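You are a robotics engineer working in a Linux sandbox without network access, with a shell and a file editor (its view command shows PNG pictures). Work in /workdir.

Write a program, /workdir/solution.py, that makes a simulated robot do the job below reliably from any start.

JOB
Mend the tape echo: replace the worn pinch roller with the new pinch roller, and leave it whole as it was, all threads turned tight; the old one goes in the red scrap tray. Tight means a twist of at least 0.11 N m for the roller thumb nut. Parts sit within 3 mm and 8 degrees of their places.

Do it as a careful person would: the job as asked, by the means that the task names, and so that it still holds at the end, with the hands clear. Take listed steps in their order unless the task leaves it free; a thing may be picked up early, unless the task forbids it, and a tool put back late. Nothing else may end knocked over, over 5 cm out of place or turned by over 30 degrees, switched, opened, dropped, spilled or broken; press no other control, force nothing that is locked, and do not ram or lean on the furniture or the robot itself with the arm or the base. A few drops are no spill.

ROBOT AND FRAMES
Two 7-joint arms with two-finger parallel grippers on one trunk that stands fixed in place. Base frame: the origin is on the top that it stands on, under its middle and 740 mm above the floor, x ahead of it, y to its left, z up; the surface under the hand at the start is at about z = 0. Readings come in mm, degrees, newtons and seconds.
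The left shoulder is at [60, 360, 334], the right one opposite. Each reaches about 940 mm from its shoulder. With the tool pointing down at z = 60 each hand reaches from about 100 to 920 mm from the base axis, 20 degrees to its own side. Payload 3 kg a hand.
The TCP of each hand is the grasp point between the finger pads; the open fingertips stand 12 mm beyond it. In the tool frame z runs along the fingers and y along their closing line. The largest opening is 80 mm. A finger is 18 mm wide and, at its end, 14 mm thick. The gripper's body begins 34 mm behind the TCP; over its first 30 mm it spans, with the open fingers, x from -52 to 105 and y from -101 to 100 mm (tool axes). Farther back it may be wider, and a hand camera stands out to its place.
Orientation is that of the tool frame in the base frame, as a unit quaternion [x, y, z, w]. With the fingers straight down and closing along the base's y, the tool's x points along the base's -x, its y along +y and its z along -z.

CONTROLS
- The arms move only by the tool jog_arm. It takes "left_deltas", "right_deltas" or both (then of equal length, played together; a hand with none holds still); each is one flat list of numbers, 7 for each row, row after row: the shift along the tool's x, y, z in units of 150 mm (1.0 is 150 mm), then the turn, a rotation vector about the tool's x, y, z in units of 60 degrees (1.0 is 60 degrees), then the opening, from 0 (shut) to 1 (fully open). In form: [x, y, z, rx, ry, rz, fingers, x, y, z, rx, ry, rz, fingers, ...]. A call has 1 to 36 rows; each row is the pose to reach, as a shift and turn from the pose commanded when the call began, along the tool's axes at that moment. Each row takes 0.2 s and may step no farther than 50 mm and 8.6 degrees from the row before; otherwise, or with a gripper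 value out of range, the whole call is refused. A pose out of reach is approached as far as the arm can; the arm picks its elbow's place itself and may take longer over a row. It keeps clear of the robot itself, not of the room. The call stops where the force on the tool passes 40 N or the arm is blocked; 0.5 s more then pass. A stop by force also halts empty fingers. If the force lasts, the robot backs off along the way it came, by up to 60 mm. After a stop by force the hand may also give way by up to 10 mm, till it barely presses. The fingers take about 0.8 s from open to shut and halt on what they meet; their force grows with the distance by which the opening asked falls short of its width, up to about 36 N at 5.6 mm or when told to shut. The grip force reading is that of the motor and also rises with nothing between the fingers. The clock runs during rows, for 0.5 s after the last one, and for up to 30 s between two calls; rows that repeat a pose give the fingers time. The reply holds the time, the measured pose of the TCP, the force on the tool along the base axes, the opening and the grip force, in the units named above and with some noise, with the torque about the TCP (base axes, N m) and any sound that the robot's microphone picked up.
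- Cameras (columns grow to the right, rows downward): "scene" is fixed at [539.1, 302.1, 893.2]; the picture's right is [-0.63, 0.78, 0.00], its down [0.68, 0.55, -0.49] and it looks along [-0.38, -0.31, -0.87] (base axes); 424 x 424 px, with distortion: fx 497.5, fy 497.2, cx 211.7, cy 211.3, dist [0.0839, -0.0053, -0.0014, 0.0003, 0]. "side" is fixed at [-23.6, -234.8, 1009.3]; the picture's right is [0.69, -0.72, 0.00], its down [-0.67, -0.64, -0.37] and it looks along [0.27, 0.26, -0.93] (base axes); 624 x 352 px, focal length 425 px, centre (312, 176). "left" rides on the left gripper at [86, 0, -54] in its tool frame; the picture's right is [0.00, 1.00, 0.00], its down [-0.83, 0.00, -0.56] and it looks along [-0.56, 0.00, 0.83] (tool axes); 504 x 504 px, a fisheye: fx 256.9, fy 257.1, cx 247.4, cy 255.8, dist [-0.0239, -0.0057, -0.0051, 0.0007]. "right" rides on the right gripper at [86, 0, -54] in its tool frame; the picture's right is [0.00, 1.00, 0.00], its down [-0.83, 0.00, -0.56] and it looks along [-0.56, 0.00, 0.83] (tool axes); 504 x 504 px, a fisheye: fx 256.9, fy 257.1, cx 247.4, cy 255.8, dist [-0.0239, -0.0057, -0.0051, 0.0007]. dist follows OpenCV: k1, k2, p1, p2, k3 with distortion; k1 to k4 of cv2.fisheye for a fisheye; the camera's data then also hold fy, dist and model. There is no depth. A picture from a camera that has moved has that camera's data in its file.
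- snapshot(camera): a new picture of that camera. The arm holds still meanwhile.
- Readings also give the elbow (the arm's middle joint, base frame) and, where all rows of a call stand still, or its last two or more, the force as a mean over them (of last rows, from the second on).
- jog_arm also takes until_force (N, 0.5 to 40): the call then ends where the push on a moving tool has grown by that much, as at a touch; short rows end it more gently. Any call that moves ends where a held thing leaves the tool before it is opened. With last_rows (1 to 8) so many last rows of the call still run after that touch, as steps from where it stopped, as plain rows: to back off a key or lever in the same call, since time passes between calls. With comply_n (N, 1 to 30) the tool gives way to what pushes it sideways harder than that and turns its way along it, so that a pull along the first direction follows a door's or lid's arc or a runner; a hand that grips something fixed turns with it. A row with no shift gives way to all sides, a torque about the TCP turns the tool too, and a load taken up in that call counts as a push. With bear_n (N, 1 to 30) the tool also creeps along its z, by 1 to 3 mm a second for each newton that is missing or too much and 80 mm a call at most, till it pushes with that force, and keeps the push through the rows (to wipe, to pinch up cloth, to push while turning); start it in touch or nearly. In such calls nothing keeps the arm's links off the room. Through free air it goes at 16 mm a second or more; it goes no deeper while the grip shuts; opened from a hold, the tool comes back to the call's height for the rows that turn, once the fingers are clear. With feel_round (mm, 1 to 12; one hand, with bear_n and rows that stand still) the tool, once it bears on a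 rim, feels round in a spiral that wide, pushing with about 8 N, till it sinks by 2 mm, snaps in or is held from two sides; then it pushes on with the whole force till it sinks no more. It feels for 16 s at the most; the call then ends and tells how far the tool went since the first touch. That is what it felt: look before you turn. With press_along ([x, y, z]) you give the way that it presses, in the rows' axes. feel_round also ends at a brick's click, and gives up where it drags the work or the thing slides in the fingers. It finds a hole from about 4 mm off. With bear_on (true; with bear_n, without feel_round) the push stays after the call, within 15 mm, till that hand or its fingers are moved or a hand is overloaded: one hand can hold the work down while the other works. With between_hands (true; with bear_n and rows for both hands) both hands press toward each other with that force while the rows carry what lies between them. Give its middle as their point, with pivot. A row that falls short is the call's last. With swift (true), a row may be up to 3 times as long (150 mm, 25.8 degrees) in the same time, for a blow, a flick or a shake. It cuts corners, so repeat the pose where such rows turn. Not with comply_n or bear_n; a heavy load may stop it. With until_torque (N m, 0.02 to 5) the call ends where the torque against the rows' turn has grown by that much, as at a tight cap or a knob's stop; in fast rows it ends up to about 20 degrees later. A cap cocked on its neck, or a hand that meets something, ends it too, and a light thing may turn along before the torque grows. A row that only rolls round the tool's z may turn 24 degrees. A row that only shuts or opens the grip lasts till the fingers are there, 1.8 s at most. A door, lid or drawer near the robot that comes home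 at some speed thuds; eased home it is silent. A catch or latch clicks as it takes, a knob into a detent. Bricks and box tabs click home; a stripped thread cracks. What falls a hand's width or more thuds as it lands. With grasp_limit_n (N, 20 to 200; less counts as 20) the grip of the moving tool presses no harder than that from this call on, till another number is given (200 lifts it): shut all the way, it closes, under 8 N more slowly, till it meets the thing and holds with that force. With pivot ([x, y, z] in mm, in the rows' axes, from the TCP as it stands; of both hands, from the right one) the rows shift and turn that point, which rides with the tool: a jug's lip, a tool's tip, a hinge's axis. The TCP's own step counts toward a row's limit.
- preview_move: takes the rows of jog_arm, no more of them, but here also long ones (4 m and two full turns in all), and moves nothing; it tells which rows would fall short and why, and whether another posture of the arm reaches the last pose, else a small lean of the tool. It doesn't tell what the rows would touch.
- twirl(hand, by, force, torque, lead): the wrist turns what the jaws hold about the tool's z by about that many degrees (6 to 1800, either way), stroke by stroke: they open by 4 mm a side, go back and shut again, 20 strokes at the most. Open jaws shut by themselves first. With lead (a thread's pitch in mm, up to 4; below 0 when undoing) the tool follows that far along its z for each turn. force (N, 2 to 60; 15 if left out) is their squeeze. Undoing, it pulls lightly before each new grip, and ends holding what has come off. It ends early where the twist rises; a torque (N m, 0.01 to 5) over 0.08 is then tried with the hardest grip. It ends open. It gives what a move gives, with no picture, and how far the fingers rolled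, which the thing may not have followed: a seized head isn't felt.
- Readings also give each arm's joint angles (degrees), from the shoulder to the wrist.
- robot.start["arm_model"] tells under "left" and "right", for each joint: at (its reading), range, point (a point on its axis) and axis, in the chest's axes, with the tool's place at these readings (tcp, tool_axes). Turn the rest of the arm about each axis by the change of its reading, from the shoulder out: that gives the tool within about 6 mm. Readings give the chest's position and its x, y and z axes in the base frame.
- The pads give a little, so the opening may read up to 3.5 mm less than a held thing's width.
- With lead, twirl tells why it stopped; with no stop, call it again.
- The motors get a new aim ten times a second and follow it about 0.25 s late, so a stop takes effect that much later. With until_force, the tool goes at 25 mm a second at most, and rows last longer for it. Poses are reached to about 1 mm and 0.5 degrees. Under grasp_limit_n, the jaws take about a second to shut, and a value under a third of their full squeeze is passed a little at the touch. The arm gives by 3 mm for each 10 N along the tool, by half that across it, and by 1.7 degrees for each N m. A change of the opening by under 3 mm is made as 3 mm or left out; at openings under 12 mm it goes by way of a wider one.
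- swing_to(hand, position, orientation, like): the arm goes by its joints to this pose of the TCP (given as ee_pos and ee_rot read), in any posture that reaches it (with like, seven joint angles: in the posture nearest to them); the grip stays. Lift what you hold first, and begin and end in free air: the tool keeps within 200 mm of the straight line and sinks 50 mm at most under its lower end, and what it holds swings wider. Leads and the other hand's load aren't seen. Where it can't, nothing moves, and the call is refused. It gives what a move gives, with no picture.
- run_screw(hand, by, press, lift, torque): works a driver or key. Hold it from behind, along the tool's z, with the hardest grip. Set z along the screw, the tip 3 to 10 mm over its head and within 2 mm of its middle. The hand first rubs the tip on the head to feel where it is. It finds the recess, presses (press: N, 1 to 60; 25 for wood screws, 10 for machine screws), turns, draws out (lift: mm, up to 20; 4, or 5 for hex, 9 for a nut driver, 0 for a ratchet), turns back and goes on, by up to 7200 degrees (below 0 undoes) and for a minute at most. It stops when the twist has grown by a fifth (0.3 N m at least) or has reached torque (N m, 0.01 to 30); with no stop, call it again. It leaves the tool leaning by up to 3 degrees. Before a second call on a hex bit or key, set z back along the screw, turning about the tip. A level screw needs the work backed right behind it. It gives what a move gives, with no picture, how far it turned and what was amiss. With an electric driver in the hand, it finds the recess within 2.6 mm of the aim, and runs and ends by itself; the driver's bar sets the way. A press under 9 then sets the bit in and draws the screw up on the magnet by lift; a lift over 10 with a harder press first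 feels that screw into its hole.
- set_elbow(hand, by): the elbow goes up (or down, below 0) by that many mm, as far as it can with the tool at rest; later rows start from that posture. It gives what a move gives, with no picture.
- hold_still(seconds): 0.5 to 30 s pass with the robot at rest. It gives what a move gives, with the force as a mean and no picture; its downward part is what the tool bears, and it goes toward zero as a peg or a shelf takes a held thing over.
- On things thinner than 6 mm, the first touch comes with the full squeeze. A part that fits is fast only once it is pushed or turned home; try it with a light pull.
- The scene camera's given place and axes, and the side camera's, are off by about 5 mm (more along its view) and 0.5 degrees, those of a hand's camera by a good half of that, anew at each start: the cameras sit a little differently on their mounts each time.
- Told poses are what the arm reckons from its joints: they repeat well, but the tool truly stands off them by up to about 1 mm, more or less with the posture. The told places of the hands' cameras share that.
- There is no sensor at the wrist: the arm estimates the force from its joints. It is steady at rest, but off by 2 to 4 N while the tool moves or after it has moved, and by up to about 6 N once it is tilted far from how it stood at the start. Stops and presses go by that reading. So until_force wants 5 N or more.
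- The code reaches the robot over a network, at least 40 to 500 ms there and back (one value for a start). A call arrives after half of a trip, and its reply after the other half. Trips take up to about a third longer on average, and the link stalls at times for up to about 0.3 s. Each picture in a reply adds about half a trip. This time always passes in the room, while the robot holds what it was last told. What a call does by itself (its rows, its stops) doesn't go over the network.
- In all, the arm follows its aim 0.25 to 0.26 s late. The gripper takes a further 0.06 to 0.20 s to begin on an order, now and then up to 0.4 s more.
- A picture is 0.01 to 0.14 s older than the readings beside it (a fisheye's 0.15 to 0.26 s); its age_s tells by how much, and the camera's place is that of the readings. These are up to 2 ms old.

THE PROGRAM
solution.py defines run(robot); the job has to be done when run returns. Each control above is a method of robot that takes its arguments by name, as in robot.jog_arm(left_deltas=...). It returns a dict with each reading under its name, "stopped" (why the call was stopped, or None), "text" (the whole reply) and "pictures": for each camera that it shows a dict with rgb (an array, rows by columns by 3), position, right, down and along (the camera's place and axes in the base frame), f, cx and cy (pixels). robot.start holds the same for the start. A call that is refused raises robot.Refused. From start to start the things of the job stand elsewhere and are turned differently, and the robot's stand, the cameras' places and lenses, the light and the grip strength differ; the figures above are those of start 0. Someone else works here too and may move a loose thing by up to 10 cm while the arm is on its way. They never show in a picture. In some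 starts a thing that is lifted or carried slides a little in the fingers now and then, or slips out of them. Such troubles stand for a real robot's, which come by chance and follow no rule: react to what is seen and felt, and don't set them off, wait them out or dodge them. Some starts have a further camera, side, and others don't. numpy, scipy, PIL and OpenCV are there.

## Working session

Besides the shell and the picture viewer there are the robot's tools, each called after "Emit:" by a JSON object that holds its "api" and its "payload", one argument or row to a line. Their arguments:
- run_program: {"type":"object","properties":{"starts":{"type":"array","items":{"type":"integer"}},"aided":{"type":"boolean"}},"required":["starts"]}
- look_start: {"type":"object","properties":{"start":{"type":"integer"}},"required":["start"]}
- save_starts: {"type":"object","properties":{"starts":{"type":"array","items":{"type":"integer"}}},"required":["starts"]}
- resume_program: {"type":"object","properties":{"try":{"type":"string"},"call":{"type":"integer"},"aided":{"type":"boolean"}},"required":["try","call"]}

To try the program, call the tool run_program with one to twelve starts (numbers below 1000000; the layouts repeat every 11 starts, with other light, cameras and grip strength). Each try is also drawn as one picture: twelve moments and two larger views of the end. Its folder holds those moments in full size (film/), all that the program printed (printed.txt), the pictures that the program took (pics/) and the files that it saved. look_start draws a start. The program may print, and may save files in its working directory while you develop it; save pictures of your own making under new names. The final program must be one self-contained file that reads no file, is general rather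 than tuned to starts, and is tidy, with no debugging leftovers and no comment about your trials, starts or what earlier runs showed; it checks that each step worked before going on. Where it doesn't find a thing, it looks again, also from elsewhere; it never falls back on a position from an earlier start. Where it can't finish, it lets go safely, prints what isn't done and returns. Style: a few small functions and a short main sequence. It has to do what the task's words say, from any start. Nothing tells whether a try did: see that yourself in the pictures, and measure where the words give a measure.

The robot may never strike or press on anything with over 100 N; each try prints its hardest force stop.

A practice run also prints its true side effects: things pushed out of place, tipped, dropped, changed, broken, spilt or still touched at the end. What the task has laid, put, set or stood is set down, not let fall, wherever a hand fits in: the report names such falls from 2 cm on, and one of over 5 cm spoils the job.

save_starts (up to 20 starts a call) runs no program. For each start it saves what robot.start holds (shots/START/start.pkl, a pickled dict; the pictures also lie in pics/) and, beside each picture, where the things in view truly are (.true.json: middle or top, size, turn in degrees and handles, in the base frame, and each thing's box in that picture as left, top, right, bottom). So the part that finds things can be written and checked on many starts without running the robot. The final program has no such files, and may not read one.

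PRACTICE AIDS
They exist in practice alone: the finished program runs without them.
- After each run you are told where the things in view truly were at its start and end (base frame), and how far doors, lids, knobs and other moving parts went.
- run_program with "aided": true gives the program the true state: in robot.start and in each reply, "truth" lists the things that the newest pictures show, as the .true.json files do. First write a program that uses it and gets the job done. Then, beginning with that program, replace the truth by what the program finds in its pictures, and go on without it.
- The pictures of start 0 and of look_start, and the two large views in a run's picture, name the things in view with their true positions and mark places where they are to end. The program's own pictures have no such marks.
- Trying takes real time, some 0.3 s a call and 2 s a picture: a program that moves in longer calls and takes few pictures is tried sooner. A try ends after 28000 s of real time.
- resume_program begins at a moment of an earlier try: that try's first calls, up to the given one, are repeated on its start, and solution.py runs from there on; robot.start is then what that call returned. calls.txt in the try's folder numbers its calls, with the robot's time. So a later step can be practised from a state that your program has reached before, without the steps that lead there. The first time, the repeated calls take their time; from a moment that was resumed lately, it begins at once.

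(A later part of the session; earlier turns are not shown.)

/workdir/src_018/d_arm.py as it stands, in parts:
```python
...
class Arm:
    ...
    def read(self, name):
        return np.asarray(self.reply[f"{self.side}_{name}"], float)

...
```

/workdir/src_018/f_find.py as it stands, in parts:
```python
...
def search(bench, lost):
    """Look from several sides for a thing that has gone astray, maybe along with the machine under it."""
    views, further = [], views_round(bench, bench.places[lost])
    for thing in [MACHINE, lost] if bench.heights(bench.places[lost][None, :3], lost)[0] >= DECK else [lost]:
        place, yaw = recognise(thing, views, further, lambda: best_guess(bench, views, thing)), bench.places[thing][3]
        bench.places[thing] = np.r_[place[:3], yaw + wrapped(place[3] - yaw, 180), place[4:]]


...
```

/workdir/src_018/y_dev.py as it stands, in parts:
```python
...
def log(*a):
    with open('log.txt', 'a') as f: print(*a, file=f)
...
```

```bash
cd /workdir && grep -n -B12 -A3 "passed its limit" runs/022_start116/log.txt | cut -c1-330 | grep -v preview | head -60; cat tmp/drops.py
```

```text
1164-   LEG washer aside right cost 7.45 [ 78.  -23.4  14.   16.    0. ] [273.8  13.8  86.   40.    0. ] [273.8  13.8  72.   -9.8   0.    0. ] 3.8s
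1165-990 t1120 take>reach>travel jog_a r {'right_deltas': 1} [ 340.3 -388.2  619.6] y-0.1 p0.1 op 40.4 g 0.2 F [-1.7, 0.8, -0.2] q [  0 -41  -3 112  -2 108  -3]  
1166-991 t1125 take>reach>travel jog_a r {'right_deltas': 22} [231.4 -97.7 274.2] y9.5 p-0.1 op 40.4 g 0.0 F [1.1, 0.3, 0.4] q [ 22 -47  35 163  29  62  24]  
1167-992 t1130 take>reach>travel jog_a r {'right_deltas': 15} [ 77.2 -22.9 145.8] y16.0 p0.2 op 40.4 g 0.0 F [1.7, 1.8, 1.5] q [ 44 -19  51 166  31  30  50]  
1168-993 t1135 take>reach>lower jog_a r {'right_deltas': 22, 'until_force': 12} [ 77.8 -23.4  36.4] y16.1 p0.1 op 40.4 g 0.0 F [-0.7, 1.0, 1.4] q [ 49  16  25 160 -55   8 111]  
1169-994 snap right take>find>find ('find', 'washer', array([ 78. , -23.4,   0. , 130. ,   0. ,   0. ]), array([179.3, -46. ,   0. ,  -9.8,   0. ,   0. ]))
1170-      M washer 1 views 169 score 0.50 [ 77.4 -24.8   0.  130.    0.    0. ] err [ 0.4 -0.8  0.   0. ] tilt 180 0.1s
1171-995 t1136 take>reach>lower jog_a r {'right_deltas': 1, 'until_force': 12} [ 77.2 -24.3  36. ] y16.0 p0.1 op 40.4 g 0.0 F [-0.6, 0.5, 0.6] q [ 49  16  25 160 -55   8 112]  
1172:996 t1138 take>lower jog_a r {'right_deltas': 5, 'until_force': 12} [ 76.7 -24.9  27.1] y16.0 p0.2 op 40.4 g 0.1 F [0.1, 1.1, 1.6] q [ 52  18  21 159 -59   8 115]  stopped in row 4 (right hand): the force on the tool passed its limit at 70 N (the readings are from after the stop); the commanded pose is 
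1173-997 t1139 take>let_go>grip jog_a r {'right_deltas': 2} [ 76.8 -25.4  27.7] y16.0 p0.5 op 40.4 g 0.0 F [2.3, 2.9, 4.7] q [ 53  18  20 159 -61   8 117]  
1174-998 t1140 take>let_go jog_a r {'right_deltas': 3} [ 77.7 -24.8  49. ] y16.0 p0.2 op 40.4 g 0.1 F [0.2, 1.4, 1.3] q [ 45  13  30 162 -48   8 106]  
1175-999 t1142 take>let_go>lift_elbow set_e r {'by': 300} [ 77.3 -24.8  49. ] y16.0 p0.2 op 40.4 g 0.1 F [1.3, 0.6, 0.7] q [ 72  10  10 165 -21   4  86]  

# ---- drop practice: the fingers open by chance during a carry
_chance = np.random.default_rng()
_put, _count = put, {}
def put(bench, part, leg):
    arm = leg.arm
    _count[part] = _count.get(part, 0)
    if _chance.random() < _P[part] and leaning(bench.places[part]) < 8 and _count[part] < _MAX[part]:
        _count[part] += 1
        way = way_between(bench, arm, arm.pose, leg.give, part)
        up = filled([arm.pose, way[0]], 15, 7.5)
        poses = up + filled(way, 25, 7.5)
        k = int(min(len(up) + _chance.integers(3, 9) if part is HOOD else _chance.integers(3, 13), len(poses) - 1))
        rows = arm.rows(poses[:k + 2])
        flat = list(rows.values())[0]
        for i in range(max(k - 2, 0), len(flat) // 7): flat[7 * i + 6] = (part.width + 12) / 80
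        log('   DROP', part.name, 'row', k, 'of', len(poses))
        arm.call('jog_arm', **rows)
        arm.grip(0)
        if not arm.holds(part): return False
    return _put(bench, part, leg)
_P = {HOOD: 0.8, NUT: 0.7, WASHER: 0.6, WORN: 0.5, NEW: 0.5}
_MAX = {HOOD: 1, NUT: 2, WASHER: 2, WORN: 1, NEW: 1}
_search2 = search
def search(bench, thing):
    try: _search2(bench, thing)
    except Trouble as e:
        log('   NOTFOUND', e); raise
    t = bench.robot.truth.get(thing.name)
    if t and thing.width:
        p = bench.places[thing]; tilt = min(t['tilt'], 180 - t['tilt']) if thing.round else t['tilt']
        e = middle(thing, p) - t['centre']; l = leaning(p); l = min(l, abs(180 - l)) if thing.round else l
        wrong = np.abs(e).max() > 7 or abs(l - tilt) > 20
        log('   RESULT', thing.name, 'WRONG' if wrong else 'right', e, 'lean %.0f' % leaning(p), 'true', t['centre'], t['tilt'])
```

```bash
cd /workdir && cat > tmp/costs.py <<'E'
import glob,re,sys
for f in sorted(glob.glob('runs/02[0-2]_*/log.txt')):
    L=open(f).read().split('\n')
    idx=[i for i,l in enumerate(L) if l.startswith('   LEG')]+[len(L)]
    out=[]
    for a,b in zip(idx,idx[1:]):
        c=float(re.search(r'cost ([\d.]+)',L[a]).group(1))
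        if c>3.0:
            seg='\n'.join(L[a:b])
            got='put>' in seg or 'DROP' in seg
            st=re.findall(r'passed its limit at (\d+)',seg)
            out.append('%s:%.1f%s%s'%(L[a].split()[1],c,'+' if got else '-',('!'+','.join(st)) if st else ''))
    print(f.split('/')[1],' '.join(out))
E
python tmp/costs.py; grep -n "LEG hood\|RESULT hood" runs/02[0-2]_*/log.txt | grep -B0 -A1 "RESULT.*lean 1[2-9][0-9]" | cut -c1-220
```

```text
020_start103 
021_start103 
022_start106 thumb:5.8- thumb:5.9- thumb:5.8+ thumb:4.9+
022_start107 hood:4.9+ hood:4.2+ hood:6.8-
022_start108 hood:7.8- hood:10.2- hood:11.7- hood:9.2-!40 hood:11.9- hood:13.2- hood:10.7- hood:7.1- hood:14.6-
022_start109 washer:5.7- washer:5.7- washer:5.7- washer:5.9-!42 thumb:4.5- thumb:3.7- thumb:3.9+
022_start110 thumb:6.0- thumb:6.1- thumb:6.1- thumb:6.1- thumb:6.1- thumb:6.0- thumb:5.9- thumb:6.1- thumb:6.0- thumb:6.2+ thumb:3.8+
022_start111 washer:5.6+ thumb:4.0+
022_start112 
022_start113 new:5.3+ thumb:5.6- thumb:5.8- thumb:5.7- thumb:5.7- thumb:5.7-
022_start114 
022_start115 thumb:5.7+
022_start116 washer:5.9- washer:6.0- washer:6.0- washer:6.0- washer:6.0- washer:7.3- washer:7.5-!70 washer:7.5-
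runs/022_start107/log.txt:635:   RESULT hood right [ 0.9  0.3 -2.5] lean 154 true [192.0, -215.0, 39.0] 153
runs/022_start107/log.txt:645:   LEG hood seat left cost 4.94 [ 223.9 -239.2   61.7 -152.     0. ] [ 250.  -205.    78.4 -152.    30. ] [ 250.  -205.     0.   -70.3    0.     0. ] 8.3s
runs/022_start107/log.txt:695:   RESULT hood right [ 0.4 -0.8 -0.1] lean 150 true [201.0, -191.0, 39.0] 153
runs/022_start107/log.txt:699:   LEG hood seat left cost 4.25 [ 233.4 -215.8   65.4 -152.   -15. ] [ 220.  -190.    78.4 -168.    30. ] [ 220.  -190.     0.   -68.7    0.     0. ] 8.3s
```

```bash
cd /workdir && sed -n '630,900p' runs/022_start107/log.txt | grep -v "preview\|      M .* 3000\|snap " | cut -c1-250 | head -120
```

```text
      M hood 3 views 1 score 1.12 [ 192.9 -214.7   -1.5  109.7   68.8 -138.2] err [  0.9   0.3  -2.5 -13.3] tilt 153 0.1s
   RESULT hood right [ 0.9  0.3 -2.5] lean 154 true [192.0, -215.0, 39.0] 153
409 t1111 next_leg>next_leg>rest jog_a l {'left_deltas': 6} [ 287.4 -222.8  339.9] y-68.7 p-19.9 op 36.0 g 0.0 F [-1.7, -0.6, 2.4] q [-80 -35 135  75  20  99 -12]  
410 t1116 next_leg>next_leg>rest swing l {'position': [340.0, 388.8, 620.0], 'orientation': [0, 1, 0, 0], 'like': [0, -42, 0, 112, 0, 110, 0]} [340.2 389.  620. ] y0.1 p0.0 op 36.0 g 0.0 F [-1.3, -0.5, 1.1] q [ -1 -41  -2 112  -2 108  -3]  
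   LEG hood seat left cost 4.94 [ 223.9 -239.2   61.7 -152.     0. ] [ 250.  -205.    78.4 -152.    30. ] [ 250.  -205.     0.   -70.3    0.     0. ] 8.3s
412 t1117 take>reach>travel jog_a l {'left_deltas': 1} [340.3 388.9 619.9] y0.1 p0.3 op 36.0 g 0.1 F [-1.2, -0.9, 2.5] q [ -1 -41  -3 112  -2 108  -3]  
413 t1122 take>reach>travel jog_a l {'left_deltas': 22} [277.3  59.5 343.7] y-79.7 p-0.2 op 36.0 g 0.0 F [-1.6, -1.3, 0.5] q [ 33 -34  19 148  12  65 -36]  
414 t1127 take>reach>travel jog_a l {'left_deltas': 20} [ 221.9 -241.   147.1] y-152.1 p-0.0 op 36.0 g 0.1 F [-2.4, -1.3, 1.2] q [ 47  30  30 110 -21  45 -64]  
415 t1130 take>reach>lower jog_a l {'left_deltas': 12, 'until_force': 12} [ 222.9 -239.3   91.1] y-152.1 p-0.0 op 36.0 g 0.0 F [-1.1, -0.4, 1.7] q [ 49  36  27 110 -24  39 -62]  
      M hood 1 views 845 score 1.08 [ 186.2 -216.6   -1.5  -71.5   65.7 -138.1] err [ -5.8  -1.6  -2.5 165.5] tilt 153  <<<< 0.2s
417 t1132 take>reach>lower jog_a l {'left_deltas': 2, 'until_force': 12} [ 217.4 -241.4   90.1] y-152.0 p-0.0 op 36.0 g 0.0 F [-0.7, -1.5, 2.1] q [ 50  36  27 110 -25  39 -61]  
418 t1134 take>lower jog_a l {'left_deltas': 6, 'until_force': 12} [ 217.2 -241.6   61.6] y-152.1 p-0.0 op 36.0 g 0.0 F [-1.5, -1.2, 0.9] q [ 51  39  25 109 -27  37 -60]  
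419 t1136 take>grip jog_a l {'left_deltas': 2} [ 217.4 -241.6   61.7] y-152.1 p-0.0 op 3.1 g 36.4 F [-1.4, -1.1, 1.4] q [ 51  39  25 109 -27  37 -60]  
      T hood [194.0, -213.0, 39.0] yaw 28.0 tilt 153 [-16.0, 94.0]
420 t1137 deliver>put>put>travel jog_a l {'left_deltas': 3} [ 217.3 -241.3   99. ] y-152.0 p-0.0 op 3.1 g 35.9 F [-0.2, -2.3, 1.4] q [ 49  35  28 110 -24  40 -61]  
      T hood [194.0, -213.0, 77.0] yaw 28.0 tilt 153 [21.0, 132.0]
421 t1139 deliver>put>put>travel jog_a l {'left_deltas': 5} [ 249.1 -204.8  109.4] y-152.2 p30.1 op 3.1 g 35.9 F [-1.1, -0.8, 0.4] q [ 17  42  50 119  -2  33 -92]  
      T hood [217.0, -181.0, 94.0] yaw 28.0 tilt 123 [34.0, 153.0]
422 t1140 deliver>put>put>travel jog_a l {'left_deltas': 1} [ 249.3 -204.9  109.3] y-152.2 p30.0 op 3.1 g 36.2 F [-1.1, -0.8, 0.3] q [ 17  42  50 119  -2  33 -92]  
      T hood [217.0, -181.0, 93.0] yaw 28.0 tilt 123 [34.0, 153.0]
423 t1142 deliver>put>put>travel jog_a l {'left_deltas': 3} [ 250.4 -205.3  109.9] y-151.7 p30.0 op 3.1 g 36.0 F [-1.7, -0.7, 0.7] q [ 17  42  50 119  -1  33 -92]  
      T hood [218.0, -182.0, 94.0] yaw 28.0 tilt 123 [35.0, 153.0]
424 t1147 put>put>set_down>lower jog_a l {'left_deltas': 22, 'until_force': 6} [ 250.2 -205.5   65.3] y-151.7 p30.0 op 3.1 g 36.3 F [-0.7, -1.1, 1.7] q [ 20  47  46 118  -4  29 -92]  stopped in row 21 (left hand): the force on the tool changed by as 
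      T hood [218.0, -182.0, 49.0] yaw 28.0 tilt 123 [-10.0, 109.0]
425 t1148 put>put>set_down>lower jog_a l {'left_deltas': 4, 'until_force': 6} [ 250.3 -205.5   65.3] y-151.7 p30.0 op 3.1 g 36.0 F [-1.2, -1.3, 1.8] q [ 20  47  46 118  -4  29 -92]  stopped in row 3 (left hand): the force on the tool changed by as mu
426 t1149 deliver>let_go>grip jog_a l {'left_deltas': 2} [ 250.3 -205.5   65.2] y-152.2 p30.0 op 36.0 g 0.0 F [-0.7, -1.2, 1.8] q [ 20  47  46 117  -4  30 -92]  
      T hood [201.0, -191.0, 39.0] yaw 32.0 tilt 153 [-16.0, 94.0]
427 t1151 deliver>let_go jog_a l {'left_deltas': 4} [ 264.5 -197.3   94. ] y-152.2 p30.0 op 36.0 g 0.0 F [-0.2, -0.5, 0.1] q [ 16  44  49 118  -3  33 -93]  
428 t1153 deliver>let_go>lift_elbow set_e l {'by': 300} [ 264.6 -197.8   93.9] y-152.2 p30.1 op 36.0 g 0.1 F [-1.4, 0.1, 1.4] q [  42   32   23  117   30   37 -115]  
   SEARCH hood [ 250.3 -205.5  -27.     0.    40.3  -80.5]
430 t1155 search>search>views_round>travel jog_a l {'left_deltas': 4} [ 265.3 -197.1  145.7] y-152.2 p30.0 op 36.0 g 0.0 F [-0.3, -1.4, 0.7] q [  41   26   24  117   30   43 -112]  
431 t1158 search>search>views_round>travel jog_a l {'left_deltas': 14} [ 335.7 -239.8  200.7] y-71.3 p-20.1 op 36.0 g 0.0 F [-0.9, -1.2, 2.6] q [72 41 -9 76  4 84 -8]  
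436 t1161 search>search>views_round>travel jog_a l {'left_deltas': 1} [ 335.9 -240.6  200. ] y-71.6 p-20.1 op 36.0 g 0.0 F [-1.6, -1.7, 2.9] q [72 41 -9 76  4 84 -8]  
437 t1163 search>search>views_round>travel jog_a l {'left_deltas': 7} [ 231.2 -149.1  199.5] y-71.5 p-19.9 op 36.0 g 0.1 F [-1.0, -0.9, 1.6] q [ 77  18  -6 112   2  70  -2]  
439 t1165 search>views_round>make_way_for>rest jog_a l {'left_deltas': 6} [ 230.6 -149.   340.3] y-71.2 p-19.8 op 36.0 g 0.0 F [-1.4, -1.8, 2.7] q [ 76  10  -5 102   1  88   0]  
440 t1168 search>views_round>make_way_for>rest swing l {'position': [340.0, 388.8, 620.0], 'orientation': [0, 1, 0, 0], 'like': [0, -42, 0, 112, 0, 110, 0]} [339.4 388.9 619.7] y-0.1 p0.0 op 36.0 g 0.0 F [-1.1, -1.3, 0.6] q [  0 -41  -3 112  -2 109  
442 t1170 search>search>views_round>travel jog_a r {'right_deltas': 1} [ 340.2 -388.7  620.4] y0.1 p-0.0 op 51.1 g 0.0 F [1.5, 2.1, 1.5] q [  0 -41  -3 112  -2 108  -3]  
443 t1175 search>search>views_round>travel jog_a r {'right_deltas': 22} [ 278.1 -142.7  265.3] y33.1 p-16.7 op 51.1 g 0.1 F [4.1, 1.7, 1.7] q [ 20 -30  23 154  13  71  -1]  
444 t1176 search>search>views_round>travel jog_a r {'right_deltas': 4} [ 252.6 -113.1  199.3] y39.3 p-20.2 op 51.1 g 0.1 F [3.0, 0.1, 2.6] q [ 23 -19  28 156  14  62   0]  
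      M hood 3 views 60000 score 1.14 [ 201.2 -191.6    1.3  118.4   75.5 -129.2] err [ 0.2 -0.6  0.3 -3.6] tilt 153 20.5s
      M hood 3 views 1 score 1.11 [ 201.4 -191.8    0.9  291.3   67.3 -134.1] err [  0.4  -0.8  -0.1 169.3] tilt 153 0.1s
   RESULT hood right [ 0.4 -0.8 -0.1] lean 150 true [201.0, -191.0, 39.0] 153
446 t1209 next_leg>first_followable>make_way_for>rest jog_a r {'right_deltas': 6} [ 252.7 -113.7  340.8] y39.3 p-20.1 op 51.1 g 0.1 F [2.7, 1.7, -0.6] q [ 24 -32  23 144  13  87  -1]  
447 t1211 next_leg>first_followable>make_way_for>rest swing r {'position': [340.0, -388.8, 620.0], 'orientation': [0, 1, 0, 0], 'like': [0, -42, 0, 112, 0, 110, 0]} [ 340.4 -389.2  620.1] y-0.0 p-0.0 op 51.1 g 0.0 F [3.1, 2.3, 1.5] q [  0 -41  -3 112
   LEG hood seat left cost 4.25 [ 233.4 -215.8   65.4 -152.   -15. ] [ 220.  -190.    78.4 -168.    30. ] [ 220.  -190.     0.   -68.7    0.     0. ] 8.3s
449 t1212 take>reach>travel jog_a l {'left_deltas': 1} [339.7 388.8 619.7] y-0.1 p-0.1 op 36.0 g 0.1 F [-0.7, 0.4, 1.2] q [  0 -41  -3 112  -2 109  -3]  
450 t1217 take>reach>travel jog_a l {'left_deltas': 22} [279.8  62.1 336.8] y-81.7 p-8.3 op 36.0 g 0.1 F [-0.5, -0.4, 2.9] q [ 32 -29  21 144   6  71 -34]  
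451 t1222 take>reach>travel jog_a l {'left_deltas': 19} [ 228.2 -219.3  145.3] y-152.0 p-15.1 op 36.0 g 0.1 F [-0.4, -1.9, 1.5] q [ 48  30  32 110 -38  54 -50]  
452 t1225 take>reach>lower jog_a l {'left_deltas': 11, 'until_force': 12} [ 227.3 -218.8   94.2] y-151.9 p-15.0 op 36.0 g 0.2 F [-1.2, -1.6, 2.1] q [ 50  35  29 110 -42  50 -46]  
      M hood 1 views 845 score 1.17 [ 199.2 -190.6    0.9  -70.3   65.9 -135.3] err [ -1.8   0.4  -0.1 167.7] tilt 153 0.2s
454 t1227 take>reach>lower jog_a l {'left_deltas': 1, 'until_force': 12} [ 224.7 -218.3   94.8] y-151.9 p-15.1 op 36.0 g 0.1 F [-1.0, -1.8, 2.3] q [ 50  35  29 110 -42  50 -46]  
455 t1229 take>lower jog_a l {'left_deltas': 7, 'until_force': 12} [ 231.5 -214.5   64.7] y-151.9 p-15.1 op 36.0 g 0.1 F [-1.4, 0.1, 1.5] q [ 50  38  27 110 -44  48 -45]  
456 t1230 take>grip jog_a l {'left_deltas': 2} [ 231.6 -214.6   64.8] y-151.9 p-15.1 op 3.1 g 36.1 F [-1.2, 0.3, 1.7] q [ 50  38  27 110 -44  48 -45]  
      T hood [203.0, -189.0, 39.0] yaw 28.0 tilt 153 [-16.0, 94.0]
457 t1231 deliver>put>put>travel jog_a l {'left_deltas': 3} [ 231.9 -215.1  102.1] y-151.9 p-15.1 op 3.1 g 36.1 F [-0.5, -1.1, 1.8] q [ 49  34  30 110 -41  51 -48]  
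      T hood [203.0, -189.0, 77.0] yaw 28.0 tilt 153 [22.0, 132.0]
458 t1234 deliver>put>put>travel jog_a l {'left_deltas': 7} [ 219.7 -190.1  109.8] y-167.9 p30.1 op 3.1 g 36.3 F [-2.0, -1.8, 0.2] q [ 12  47  57 118 -14  42 -95]  
      T hood [185.0, -161.0, 101.0] yaw 12.0 tilt 108 [46.0, 157.0]
459 t1235 deliver>put>put>travel jog_a l {'left_deltas': 1} [ 220.2 -190.   109.8] y-167.9 p30.1 op 3.1 g 35.8 F [-1.0, -1.5, -1.6] q [ 12  47  57 118 -14  42 -95]  
      T hood [186.0, -161.0, 101.0] yaw 12.0 tilt 108 [46.0, 157.0]
460 t1236 deliver>put>put>travel jog_a l {'left_deltas': 3} [ 220.1 -190.   109.5] y-167.9 p30.1 op 3.1 g 36.2 F [-1.0, -1.5, -1.6] q [ 12  47  57 118 -14  42 -95]  
      T hood [186.0, -161.0, 101.0] yaw 12.0 tilt 108 [46.0, 156.0]
461 t1242 put>put>set_down>lower jog_a l {'left_deltas': 22, 'until_force': 6} [ 219.9 -190.5   58. ] y-167.9 p30.2 op 3.1 g 36.4 F [-0.7, -1.4, 2.1] q [ 16  52  52 116 -16  38 -96]  stopped in row 22 (left hand): the force on the tool changed by as 
      T hood [186.0, -161.0, 50.0] yaw 12.0 tilt 107 [-5.0, 105.0]
462 t1243 put>put>set_down>lower jog_a l {'left_deltas': 4, 'until_force': 6} [ 219.9 -190.6   58. ] y-167.9 p30.2 op 3.1 g 35.6 F [-0.5, -1.3, 1.9] q [ 16  52  52 116 -16  38 -96]  stopped in row 3 (left hand): the force on the tool changed by as mu
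463 t1244 deliver>let_go>grip jog_a l {'left_deltas': 2} [ 220.  -190.5   58. ] y-168.2 p30.1 op 36.0 g 0.0 F [-0.8, -1.2, 2.5] q [ 16  52  52 117 -17  38 -96]  
      T hood [189.0, -160.0, 49.0] yaw 12.0 tilt 104 [-4.0, 103.0]
464 t1246 deliver>let_go jog_a l {'left_deltas': 4} [ 236.9 -186.4   86.9] y-168.3 p29.8 op 36.0 g 0.0 F [-0.5, -0.2, -0.2] q [ 13  49  54 116 -15  42 -97]  
      T hood [194.0, -159.0, 48.0] yaw 12.0 tilt 99 [-3.0, 100.0]
465 t1247 deliver>let_go>lift_elbow set_e l {'by': 300} [ 236.8 -186.9   86.7] y-168.3 p30.0 op 36.0 g 0.0 F [-0.1, -0.1, 0.9] q [  42   33   24  116   24   44 -123]  
      T hood [194.0, -159.0, 48.0] yaw 12.0 tilt 99 [-3.0, 99.0]
   SEARCH hood [ 219.9 -190.6  -27.     0.    17.1  -88.4]
467 t1249 search>search>views_round>travel jog_a l {'left_deltas': 4} [ 236.3 -186.2  145.4] y-168.3 p29.9 op 36.0 g 0.1 F [-2.0, 0.2, 0.8] q [  41   26   26  117   24   50 -120]  
      T hood [210.0, -158.0, 46.0] yaw -168.0 tilt 90 [0.0, 91.0]
468 t1254 search>search>views_round>travel jog_a l {'left_deltas': 16} [ 303.8 -228.5  200.4] y-73.6 p-20.2 op 36.0 g 0.0 F [-0.8, 0.5, 2.5] q [73 36 -6 84  1 80 -7]  
472 t1256 search>search>views_round>travel jog_a l {'left_deltas': 1} [ 303.7 -228.6  200.5] y-73.7 p-20.1 op 36.0 g 0.0 F [-0.9, 0.7, 2.1] q [73 36 -6 84  1 80 -7]  
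473 t1258 search>search>views_round>travel jog_a l {'left_deltas': 6} [ 261.4 -334.6  200.6] y-73.8 p-20.0 op 36.0 g 0.0 F [-1.4, -1.6, 1.4] q [ 75  63  -3  36   2 101  -1]  
476 t1259 search>search>views_round>travel jog_a l {'left_deltas': 1} [ 261.4 -334.6  200.2] y-73.8 p-20.2 op 36.0 g 0.0 F [-1.6, -1.4, 1.6] q [ 75  63  -3  35   2 101  -1]  
477 t1262 search>search>views_round>travel jog_a l {'left_deltas': 11} [ 203.4 -132.7  198.8] y-73.9 p-19.5 op 36.0 g 0.0 F [-2.1, 0.2, 2.2] q [ 78  14  -4 118   1  67  -1]  
      M hood 3 views 60000 score 1.07 [ 227.4 -154.1    6.   -77.5  -18.9   88.2] err [17.4  3.9 -2.   0.5] tilt 90  <<<< 19.3s
      M hood 3 views 1 score 1.10 [ 227.4 -154.5    7.3  102.   -18.2   88.1] err [ 17.4   3.5  -0.7 180. ] tilt 90  <<<< 0.1s
   RESULT hood WRONG [17.4  3.5 -0.7] lean 90 true [210.0, -158.0, 46.0] 90
   LEG hood seat left cost 6.80 [ 263.7 -147.    48.9   12.   -45. ] [ 265.  -205.    77.2    8.    15. ] [ 265. -205.    0.  -78.    0.    0.] 7.7s
480 t1294 take>reach>travel jog_a l {'left_deltas': 1} [ 203.6 -132.9  198.7] y-73.9 p-19.6 op 36.0 g 0.1 F [-2.1, 0.1, 2.1] q [ 78  15  -4 117   1  68  -1]  
481 t1298 take>reach>travel jog_a l {'left_deltas': 13} [ 292.3 -140.7  144.7] y12.2 p-45.2 op 36.0 g 0.1 F [-0.8, -2.0, 1.2] q [ 64  28 -12 112  48  73  36]  
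482 t1301 take>reach>lower jog_a l {'left_deltas': 14, 'until_force': 12} [ 291.6 -141.2   77.3] y11.9 p-45.2 op 36.0 g 0.1 F [-1.1, -0.8, 1.9] q [ 63  36 -10 110  50  69  32]  
      M hood 1 views 845 score 0.78 [ 222.7 -153.3    7.3  -74.1  -17.7   92.6] err [12.7  4.7 -0.7  3.9] tilt 90  <<<< 0.3s
484 t1303 take>reach>lower jog_a l {'left_deltas': 2, 'until_force': 12} [ 289.8 -141.1   77.3] y11.9 p-45.0 op 36.0 g 0.0 F [3.3, -0.3, 5.3] q [ 63  36 -10 110  50  68  32]  
485 t1304 take>lower jog_a l {'left_deltas': 9, 'until_force': 12} [ 288.5 -141.3   77.1] y11.9 p-44.9 op 36.0 g 0.1 F [-2.5, -1.2, 1.8] q [ 63  36  -9 110  50  68  32]  stopped in row 3 (left hand): the force on the tool changed by as much as was as
486 t1306 take>lower jog_a l {'left_deltas': 9, 'until_force': 12} [ 289.3 -140.9   77.2] y11.9 p-44.9 op 36.0 g 0.0 F [-0.4, -1.6, 1.6] q [ 63  36  -9 110  50  68  32]  stopped in row 3 (left hand): the force on the tool changed by as much as was as
487 t1307 take>let_go>grip jog_a l {'left_deltas': 2} [ 288.9 -140.4   77.4] y11.8 p-45.1 op 36.0 g 0.0 F [-0.5, -0.1, 2.0] q [ 62  35  -9 110  50  68  32]  
488 t1309 take>let_go jog_a l {'left_deltas': 5} [ 317.4 -134.3  106.2] y12.0 p-45.1 op 36.0 g 0.1 F [-0.4, -0.4, -0.3] q [ 60  34 -10 108  48  72  33]  
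489 t1310 take>let_go>lift_elbow set_e l {'by': 300} [ 317.5 -134.3  106.1] y11.8 p-45.1 op 36.0 g 0.0 F [-0.6, -0.5, -0.4] q [ 60  34 -10 108  48  72  33]  
   SEARCH hood [ 222.7 -153.3    7.3  -74.1  -17.7   92.6]
491 t1311 search>search>views_round>travel jog_a l {'left_deltas': 3} [ 316.9 -134.2  145.4] y11.9 p-45.2 op 36.0 g 0.0 F [-1.0, -1.2, 0.5] q [ 60  29 -11 109  46  75  36]  
492 t1315 search>search>views_round>travel jog_a l {'left_deltas': 13} [ 307.4 -189.3  200.1] y-72.5 p-20.2 op 36.0 g 0.1 F [-1.4, -0.5, 2.8] q [72 29 -6 95  0 76 -7]  
496 t1317 search>search>views_round>travel jog_a l {'left_deltas': 1} [ 307.5 -189.3  200. ] y-72.3 p-20.1 op 36.0 g 0.0 F [-1.8, -1.6, 2.4] q [72 29 -6 95  1 76 -7]  
497 t1318 search>search>views_round>travel jog_a l {'left_deltas': 6} [ 268.7 -296.   199.5] y-72.3 p-20.1 op 36.0 g 0.1 F [-2.5, -0.9, 1.6] q [74 48 -3 64  2 89 -1]  
500 t1320 search>search>views_round>travel jog_a l {'left_deltas': 1} [ 268.6 -296.1  199.6] y-72.2 p-20.1 op 36.0 g 0.2 F [-2.4, -1.0, 2.6] q [74 48 -3 64  2 89 -1]  
501 t1323 search>search>views_round>travel jog_a l {'left_deltas': 11} [205.  -96.7 199.4] y-72.4 p-19.9 op 36.0 g 0.1 F [-2.6, -0.9, 2.7] q [ 76  10  -4 124   0  66   0]  
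      M hood 3 views 60000 score 0.98 [ 208.5 -158.     7.8  -79.    18.4  -85.6] err [-1.5  0.  -0.2 -1. ] tilt 90 17.2s
      M hood 3 views 1 score 1.00 [ 210.7 -158.2    6.7  -78.6   17.9  -88.5] err [ 0.7 -0.2 -1.3 -0.6] tilt 90 0.1s
   RESULT hood right [ 0.7 -0.2 -1.3] lean 90 true [210.0, -158.0, 46.0] 90
   LEG hood seat left cost 1.64 [ 174.5 -165.5   46.7   12.    15. ] [ 265.  -205.    78.6    8.   -45. ] [ 265.  -205.     0.   -78.6    0.     0. ] 8.1s
504 t1355 take>reach>travel jog_a l {'left_deltas': 1} [205.1 -97.  199.4] y-72.4 p-20.0 op 36.0 g 0.0 F [-2.5, -0.8, 2.8] q [ 76  10  -4 124   0  66   0]  
505 t1358 take>reach>travel jog_a l {'left_deltas': 14} [ 166.8 -167.3  145.5] y12.1 p15.2 op 36.0 g 0.0 F [-0.5, -1.1, 2.4] q [ 99  16 -18 129 -17  38 108]  
506 t1362 take>reach>lower jog_a l {'left_deltas': 14, 'until_force': 12} [ 166.6 -166.9   76. ] y11.9 p15.1 op 36.0 g 0.0 F [-0.7, -1.0, 2.1] q [ 99  26 -18 128 -15  29 108]  
      M hood 1 views 845 score 0.93 [ 214.8 -157.1    6.7  -76.4   23.3  -79.9] err [ 4.8  0.9 -1.3  1.6] tilt 90  <<<< 0.2s
508 t1364 take>reach>lower jog_a l {'left_deltas': 2, 'until_force': 12} [ 171.9 -169.2   80.2] y12.0 p15.1 op 36.0 g 0.1 F [-1.2, -1.6, 2.2] q [ 98  26 -18 128 -15  30 107]  
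509 t1366 take>lower jog_a l {'left_deltas': 6, 'until_force': 12} [ 179.4 -166.9   51.7] y12.0 p15.1 op 36.0 g 0.1 F [-1.4, -1.7, 2.0] q [ 97  30 -17 127 -15  27 107]  
      T hood [211.0, -158.0, 46.0] yaw -168.0 tilt 90 [0.0, 91.0]
510 t1367 take>grip jog_a l {'left_deltas': 2} [ 179.5 -167.6   51.5] y11.9 p14.8 op 21.0 g 36.0 F [-2.1, -2.7, 3.7] q [ 97  30 -17 127 -15  26 107]  
      T hood [211.0, -160.0, 46.0] yaw -79.0 tilt 90 [0.0, 91.0]
511 t1369 deliver>put>put>travel jog_a l {'left_deltas': 7} [ 179.3 -166.6  148. ] y11.9 p14.8 op 21.0 g 36.4 F [-1.3, -0.8, 1.8] q [ 98  16 -18 129 -16  37 106]  
      T hood [211.0, -159.0, 142.0] yaw -102.0 tilt 90 [96.0, 188.0]
512 t1372 deliver>put>put>travel jog_a l {'left_deltas': 10} [ 265.2 -204.6  110.9] y7.8 p-45.4 op 20.6 g 35.6 F [-0.2, -1.3, 0.7] q [ 57  38   2 100  43  70  41]  
      T hood [278.0, -203.0, 79.0] yaw -169.0 tilt 29 [22.0, 136.0]
513 t1373 deliver>put>put>travel jog_a l {'left_deltas': 1} [ 265.1 -204.7  111.1] y7.8 p-45.2 op 20.6 g 36.2 F [0.0, -1.4, 1.0] q [ 57  38   2 101  43  70  42]  
514 t1374 deliver>put>put>travel jog_a l {'left_deltas': 2} [ 264.6 -205.2  109.8] y7.8 p-45.2 op 20.6 g 35.9 F [0.2, -0.4, 1.2] q [ 57  38   2 101  43  69  42]  
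      T hood [277.0, -203.0, 78.0] yaw -169.0 tilt 29 [21.0, 135.0]
```

```bash
cd /workdir && cat > tmp/finds.py <<'E'
import glob,re,sys,numpy as np
rows=[]
for f in sorted(glob.glob('runs/01[5-9]_*/log.txt')+glob.glob('runs/02*/log.txt')):
    L=open(f).read().split('\n')
    for i,l in enumerate(L):
        if ' snap ' in l and "('find'" in l and 'search' not in l.split("('find'")[0]:
            m=[x for x in L[i+1:i+12] if x.startswith('      M')]
            if not m or ' 1 views' not in m[0] or 'err' not in m[0]: continue
            m=m[0]
            p0=np.array(re.search(r'array\(\[([^\]]*)\]',l).group(1).split(','),float)
            s=float(re.search(r'score ([-\d.]+)',m).group(1))
            p=np.array(re.search(r'score [-\d.]+ \[([^\]]*)\]',m).group(1).split(),float)
            e=np.array(re.search(r'err \[([^\]]*)\]',m).group(1).split(),float)
            rows.append((f.split('/')[1],m.split()[1],s,np.hypot(*(p-p0)[:2]),np.abs(e[:3]).max(),np.hypot(*p0[4:])))
print(len(rows))
print('accepted now, but not with the shift rule:')
for r in rows:
    if 0.42<r[2]<=0.42+max(0,r[3]-4)/50: print(' ',r[0],r[1],'score %.2f shift %.1f err %.1f lean %.0f'%r[2:])
print('wrong and still accepted:')
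for r in rows:
    if r[2]>0.42+max(0,r[3]-4)/50 and r[4]>5: print(' ',r[0],r[1],'score %.2f shift %.1f err %.1f lean %.0f'%r[2:])
print('rejected:')
for r in rows:
    if r[2]<=0.42: print(' ',r[0],r[1],'score %.2f shift %.1f err %.1f lean %.0f'%r[2:])
E
python tmp/finds.py
```

```text
1312
accepted now, but not with the shift rule:
  015_start60 thumb score 0.65 shift 19.4 err 195.2 lean 93
  016_start71 hood score 0.52 shift 10.6 err 11.0 lean 91
  016_start71 hood score 0.51 shift 12.0 err 20.7 lean 93
  016_start71 hood score 0.52 shift 12.5 err 13.3 lean 90
  016_start71 hood score 0.51 shift 16.1 err 10.8 lean 94
  016_start71 hood score 0.53 shift 14.4 err 14.9 lean 91
  016_start71 hood score 0.44 shift 15.2 err 27.6 lean 93
  016_start71 hood score 0.50 shift 20.2 err 24.2 lean 99
  016_start71 hood score 0.46 shift 14.5 err 33.4 lean 82
  016_start71 hood score 0.51 shift 16.5 err 48.6 lean 92
  016_start71 hood score 0.46 shift 15.6 err 14.7 lean 91
  016_start71 hood score 0.70 shift 18.1 err 16.5 lean 93
  016_start71 hood score 0.53 shift 18.9 err 18.9 lean 90
  016_start71 hood score 0.45 shift 14.8 err 10.5 lean 93
  016_start72 hood score 0.45 shift 17.6 err 20.2 lean 144
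  016_start72 hood score 0.47 shift 16.1 err 23.4 lean 150
  016_start72 hood score 0.49 shift 16.5 err 30.4 lean 149
  016_start72 hood score 0.48 shift 18.0 err 40.8 lean 148
  016_start72 hood score 0.50 shift 17.5 err 52.0 lean 149
  016_start80 thumb score 0.58 shift 14.2 err 13.9 lean 0
  017_start89 thumb score 0.45 shift 16.2 err 41.3 lean 0
  017_start89 thumb score 0.45 shift 14.1 err 27.3 lean 0
  017_start89 thumb score 0.45 shift 11.2 err 31.2 lean 0
  017_start89 thumb score 0.44 shift 13.2 err 99.5 lean 69
  017_start89 thumb score 0.59 shift 16.5 err 86.7 lean 67
  017_start89 thumb score 0.54 shift 17.8 err 99.2 lean 51
  017_start89 thumb score 0.64 shift 18.5 err 86.0 lean 51
  017_start89 thumb score 0.44 shift 12.9 err 92.3 lean 49
  017_start89 thumb score 0.61 shift 16.8 err 75.5 lean 43
  017_start89 thumb score 0.54 shift 13.4 err 63.4 lean 37
  017_start89 thumb score 0.52 shift 12.0 err 75.4 lean 23
  017_start92 washer score 0.73 shift 20.9 err 46.6 lean 81
  017_start92 washer score 0.51 shift 13.8 err 60.0 lean 79
  017_start92 washer score 0.60 shift 18.7 err 78.3 lean 84
  017_start92 washer score 0.67 shift 20.0 err 97.9 lean 83
  017_start92 washer score 0.64 shift 20.1 err 117.3 lean 83
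  017_start92 washer score 0.52 shift 9.6 err 37.1 lean 66
  019_start98 hood score 0.53 shift 13.1 err 8.7 lean 150
  022_start109 thumb score 0.52 shift 16.4 err 16.0 lean 39
  022_start109 thumb score 0.43 shift 13.9 err 12.1 lean 39
  022_start110 thumb score 0.45 shift 15.3 err 14.2 lean 36
  022_start110 thumb score 0.46 shift 16.3 err 17.0 lean 48
  022_start110 thumb score 0.47 shift 21.7 err 22.0 lean 48
  022_start110 thumb score 0.46 shift 18.0 err 18.7 lean 48
  022_start110 thumb score 0.45 shift 19.0 err 19.4 lean 48
  022_start110 thumb score 0.45 shift 15.0 err 14.8 lean 49
  022_start110 thumb score 0.44 shift 12.3 err 12.4 lean 55
  022_start110 thumb score 0.56 shift 21.6 err 22.2 lean 46
  022_start110 thumb score 0.62 shift 21.2 err 3.1 lean 54
  022_start110 thumb score 0.53 shift 16.6 err 16.3 lean 37
  022_start113 thumb score 0.59 shift 20.4 err 16.3 lean 31
  022_start113 thumb score 0.59 shift 25.7 err 19.4 lean 28
  022_start113 thumb score 0.56 shift 24.7 err 18.3 lean 32
  022_start113 thumb score 0.59 shift 23.8 err 17.5 lean 26
  022_start113 thumb score 0.59 shift 23.3 err 20.1 lean 28
  022_start113 thumb score 0.50 shift 19.5 err 9.8 lean 30
  022_start116 washer score 0.46 shift 6.1 err 191.5 lean 0
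wrong and still accepted:
  015_start60 thumb score 0.86 shift 19.0 err 213.8 lean 87
  015_start60 thumb score 0.97 shift 13.0 err 226.5 lean 77
  015_start60 thumb score 0.74 shift 15.8 err 241.3 lean 77
  015_start60 thumb score 0.96 shift 16.9 err 254.5 lean 84
  015_start60 thumb score 0.97 shift 23.0 err 275.5 lean 75
  015_start60 thumb score 1.03 shift 15.4 err 281.8 lean 75
  015_start60 thumb score 0.88 shift 19.3 err 301.0 lean 74
  015_start60 thumb score 0.89 shift 17.7 err 318.6 lean 69
  015_start60 thumb score 0.98 shift 20.8 err 337.2 lean 66
  015_start60 thumb score 0.92 shift 17.6 err 352.5 lean 64
  015_start60 thumb score 0.75 shift 18.0 err 368.6 lean 64
  015_start60 thumb score 0.69 shift 6.3 err 367.1 lean 68
  015_start60 thumb score 0.76 shift 14.3 err 353.6 lean 72
  015_start60 thumb score 0.95 shift 15.5 err 361.1 lean 75
  016_start71 hood score 0.75 shift 7.0 err 5.4 lean 0
  016_start71 hood score 0.53 shift 8.6 err 9.2 lean 90
  016_start71 hood score 0.71 shift 6.7 err 17.4 lean 105
  016_start71 hood score 0.68 shift 15.7 err 20.9 lean 95
  016_start71 hood score 0.79 shift 15.9 err 59.3 lean 77
  016_start71 hood score 0.47 shift 4.2 err 56.3 lean 69
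  016_start71 hood score 0.69 shift 3.5 err 13.2 lean 101
  016_start71 hood score 0.66 shift 10.7 err 16.0 lean 98
  016_start73 hood score 0.68 shift 5.8 err 7.0 lean 0
  016_start77 hood score 0.69 shift 6.6 err 7.0 lean 0
  017_start89 thumb score 0.67 shift 7.7 err 47.7 lean 0
  017_start89 thumb score 0.70 shift 1.1 err 48.5 lean 0
  017_start89 thumb score 0.62 shift 5.4 err 72.0 lean 0
  017_start89 thumb score 0.66 shift 9.6 err 72.1 lean 0
  017_start89 thumb score 0.66 shift 4.7 err 69.4 lean 0
  017_start89 thumb score 0.66 shift 9.6 err 71.9 lean 0
  017_start89 thumb score 0.63 shift 1.8 err 70.1 lean 0
  017_start89 thumb score 0.52 shift 3.7 err 34.9 lean 0
  017_start89 thumb score 0.56 shift 2.0 err 87.8 lean 46
  017_start89 thumb score 0.67 shift 14.3 err 100.9 lean 63
  017_start89 thumb score 0.70 shift 11.4 err 89.6 lean 51
  017_start89 thumb score 0.67 shift 5.7 err 77.9 lean 28
  017_start91 new score 0.72 shift 1.3 err 91.5 lean 0
  017_start91 washer score 0.75 shift 1.0 err 67.2 lean 0
  017_start91 thumb score 0.66 shift 5.7 err 5.5 lean 34
  017_start92 washer score 0.64 shift 6.0 err 65.1 lean 63
  017_start92 washer score 0.50 shift 7.7 err 35.0 lean 66
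  017_start92 washer score 0.47 shift 6.1 err 41.8 lean 67
  019_start98 hood score 0.78 shift 11.1 err 10.0 lean 88
  019_start98 hood score 0.78 shift 5.7 err 9.5 lean 93
  019_start98 hood score 0.62 shift 2.7 err 7.4 lean 12
  019_start98 hood score 0.81 shift 5.5 err 12.5 lean 88
  019_start98 hood score 0.80 shift 8.2 err 11.3 lean 89
  019_start98 hood score 0.84 shift 6.8 err 11.2 lean 82
  019_start98 hood score 0.61 shift 12.9 err 11.5 lean 153
  019_start98 hood score 0.65 shift 3.3 err 6.9 lean 154
  019_start98 hood score 0.81 shift 17.4 err 6.7 lean 144
  019_start98 hood score 0.65 shift 12.5 err 9.4 lean 142
  019_start98 hood score 0.71 shift 3.6 err 10.2 lean 153
  019_start98 hood score 0.52 shift 6.7 err 8.3 lean 148
  019_start98 hood score 0.63 shift 8.7 err 5.9 lean 154
  019_start98 hood score 0.67 shift 9.6 err 11.2 lean 154
  019_start98 hood score 0.66 shift 10.4 err 6.0 lean 159
  019_start98 hood score 0.70 shift 8.0 err 9.5 lean 153
  019_start98 hood score 0.68 shift 8.4 err 13.4 lean 153
  019_start98 hood score 0.83 shift 8.8 err 15.0 lean 83
  022_start106 thumb score 0.64 shift 7.7 err 96.9 lean 68
  022_start107 hood score 1.08 shift 7.0 err 5.8 lean 154
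  022_start107 hood score 0.78 shift 4.9 err 12.7 lean 90
  022_start107 tape score 0.47 shift 5.0 err 5.3 lean 0
  022_start109 thumb score 0.82 shift 5.0 err 5.8 lean 22
  022_start109 washer score 1.13 shift 4.6 err 15.0 lean 0
  022_start109 new score 0.68 shift 2.3 err 114.2 lean 25
  022_start110 thumb score 0.59 shift 9.1 err 6.2 lean 60
  022_start111 thumb score 0.60 shift 3.9 err 33.8 lean 61
  022_start111 thumb score 0.72 shift 7.1 err 7.0 lean 0
  022_start113 worn score 0.95 shift 0.4 err 144.5 lean 0
  022_start114 tray score 0.72 shift 5.2 err 5.1 lean 0
  022_start116 washer score 0.82 shift 4.0 err 74.2 lean 68
rejected:
  015_start59 hood score 0.26 shift 22.7 err 71.8 lean 0
  015_start67 hood score 0.35 shift 10.4 err 258.2 lean 38
  015_start69 hood score 0.34 shift 8.5 err 52.7 lean 0
  016_start70 hood score 0.38 shift 9.3 err 26.5 lean 0
  016_start71 hood score 0.35 shift 8.4 err 1.4 lean 92
  016_start72 hood score 0.38 shift 4.9 err 53.6 lean 150
  016_start73 new score 0.25 shift 14.9 err 15.4 lean 0
  016_start73 new score 0.27 shift 11.1 err 9.1 lean 0
  016_start73 new score 0.25 shift 7.5 err 9.2 lean 0
  016_start73 new score 0.25 shift 15.4 err 15.2 lean 0
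  016_start73 new score 0.26 shift 9.0 err 8.9 lean 0
  016_start73 new score 0.25 shift 9.1 err 9.4 lean 0
  016_start73 new score 0.26 shift 6.2 err 7.5 lean 0
  016_start73 new score 0.25 shift 15.6 err 15.6 lean 0
  016_start73 new score 0.26 shift 9.2 err 8.7 lean 0
  016_start73 new score 0.25 shift 7.4 err 8.9 lean 0
  016_start73 new score 0.25 shift 10.9 err 8.0 lean 0
  016_start73 new score 0.25 shift 9.3 err 8.9 lean 0
  016_start73 new score 0.25 shift 15.5 err 15.6 lean 0
  016_start73 new score 0.27 shift 8.7 err 9.0 lean 0
  016_start73 new score 0.25 shift 16.4 err 15.5 lean 0
  016_start73 new score 0.25 shift 7.4 err 9.2 lean 0
  016_start73 new score 0.26 shift 11.1 err 8.5 lean 0
  016_start73 new score 0.26 shift 7.0 err 9.4 lean 0
  016_start79 new score 0.36 shift 18.8 err 21.0 lean 0
  016_start79 new score 0.33 shift 24.4 err 23.8 lean 0
  016_start79 new score 0.33 shift 23.9 err 22.9 lean 0
  016_start79 new score 0.36 shift 20.6 err 23.6 lean 0
  016_start79 new score 0.35 shift 23.7 err 24.6 lean 0
  016_start79 new score 0.36 shift 20.7 err 21.7 lean 0
  016_start79 new score 0.36 shift 19.3 err 23.0 lean 0
  016_start79 new score 0.37 shift 18.2 err 22.8 lean 0
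  016_start79 new score 0.35 shift 18.1 err 22.6 lean 0
  016_start79 new score 0.32 shift 19.5 err 22.6 lean 0
  016_start79 new score 0.35 shift 21.7 err 24.2 lean 0
  016_start79 new score 0.35 shift 18.8 err 23.1 lean 0
  016_start79 new score 0.34 shift 19.6 err 23.7 lean 0
  016_start79 new score 0.36 shift 18.5 err 20.7 lean 0
  016_start79 new score 0.37 shift 20.6 err 22.8 lean 0
  016_start79 new score 0.34 shift 19.4 err 23.6 lean 0
  016_start79 new score 0.33 shift 19.6 err 23.7 lean 0
  016_start79 new score 0.36 shift 19.2 err 23.0 lean 0
  016_start79 new score 0.34 shift 18.4 err 22.7 lean 0
  016_start79 new score 0.34 shift 24.3 err 23.4 lean 0
  016_start79 new score 0.38 shift 21.2 err 22.6 lean 0
  016_start79 new score 0.36 shift 21.6 err 23.8 lean 0
  016_start80 hood score 0.41 shift 19.1 err 17.3 lean 0
  017_start89 new score 0.09 shift 17.3 err 36.7 lean 0
  017_start89 thumb score 0.41 shift 14.6 err 92.1 lean 68
  017_start92 washer score 0.41 shift 7.3 err 50.0 lean 0
  017_start92 washer score 0.39 shift 1.6 err 53.5 lean 0
  017_start92 washer score 0.40 shift 1.6 err 53.4 lean 0
  019_start100 hood score 0.29 shift 16.4 err 100.7 lean 0
  019_start105 new score 0.09 shift 11.8 err 55.0 lean 0
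  022_start106 thumb score 0.37 shift 14.0 err 93.1 lean 69
  022_start108 hood score 0.19 shift 9.3 err 321.0 lean 0
  022_start108 hood score 0.32 shift 2.5 err 419.3 lean 0
  022_start113 thumb score 0.41 shift 7.5 err 25.9 lean 32
  022_start114 hood score 0.39 shift 9.0 err 87.1 lean 90
```

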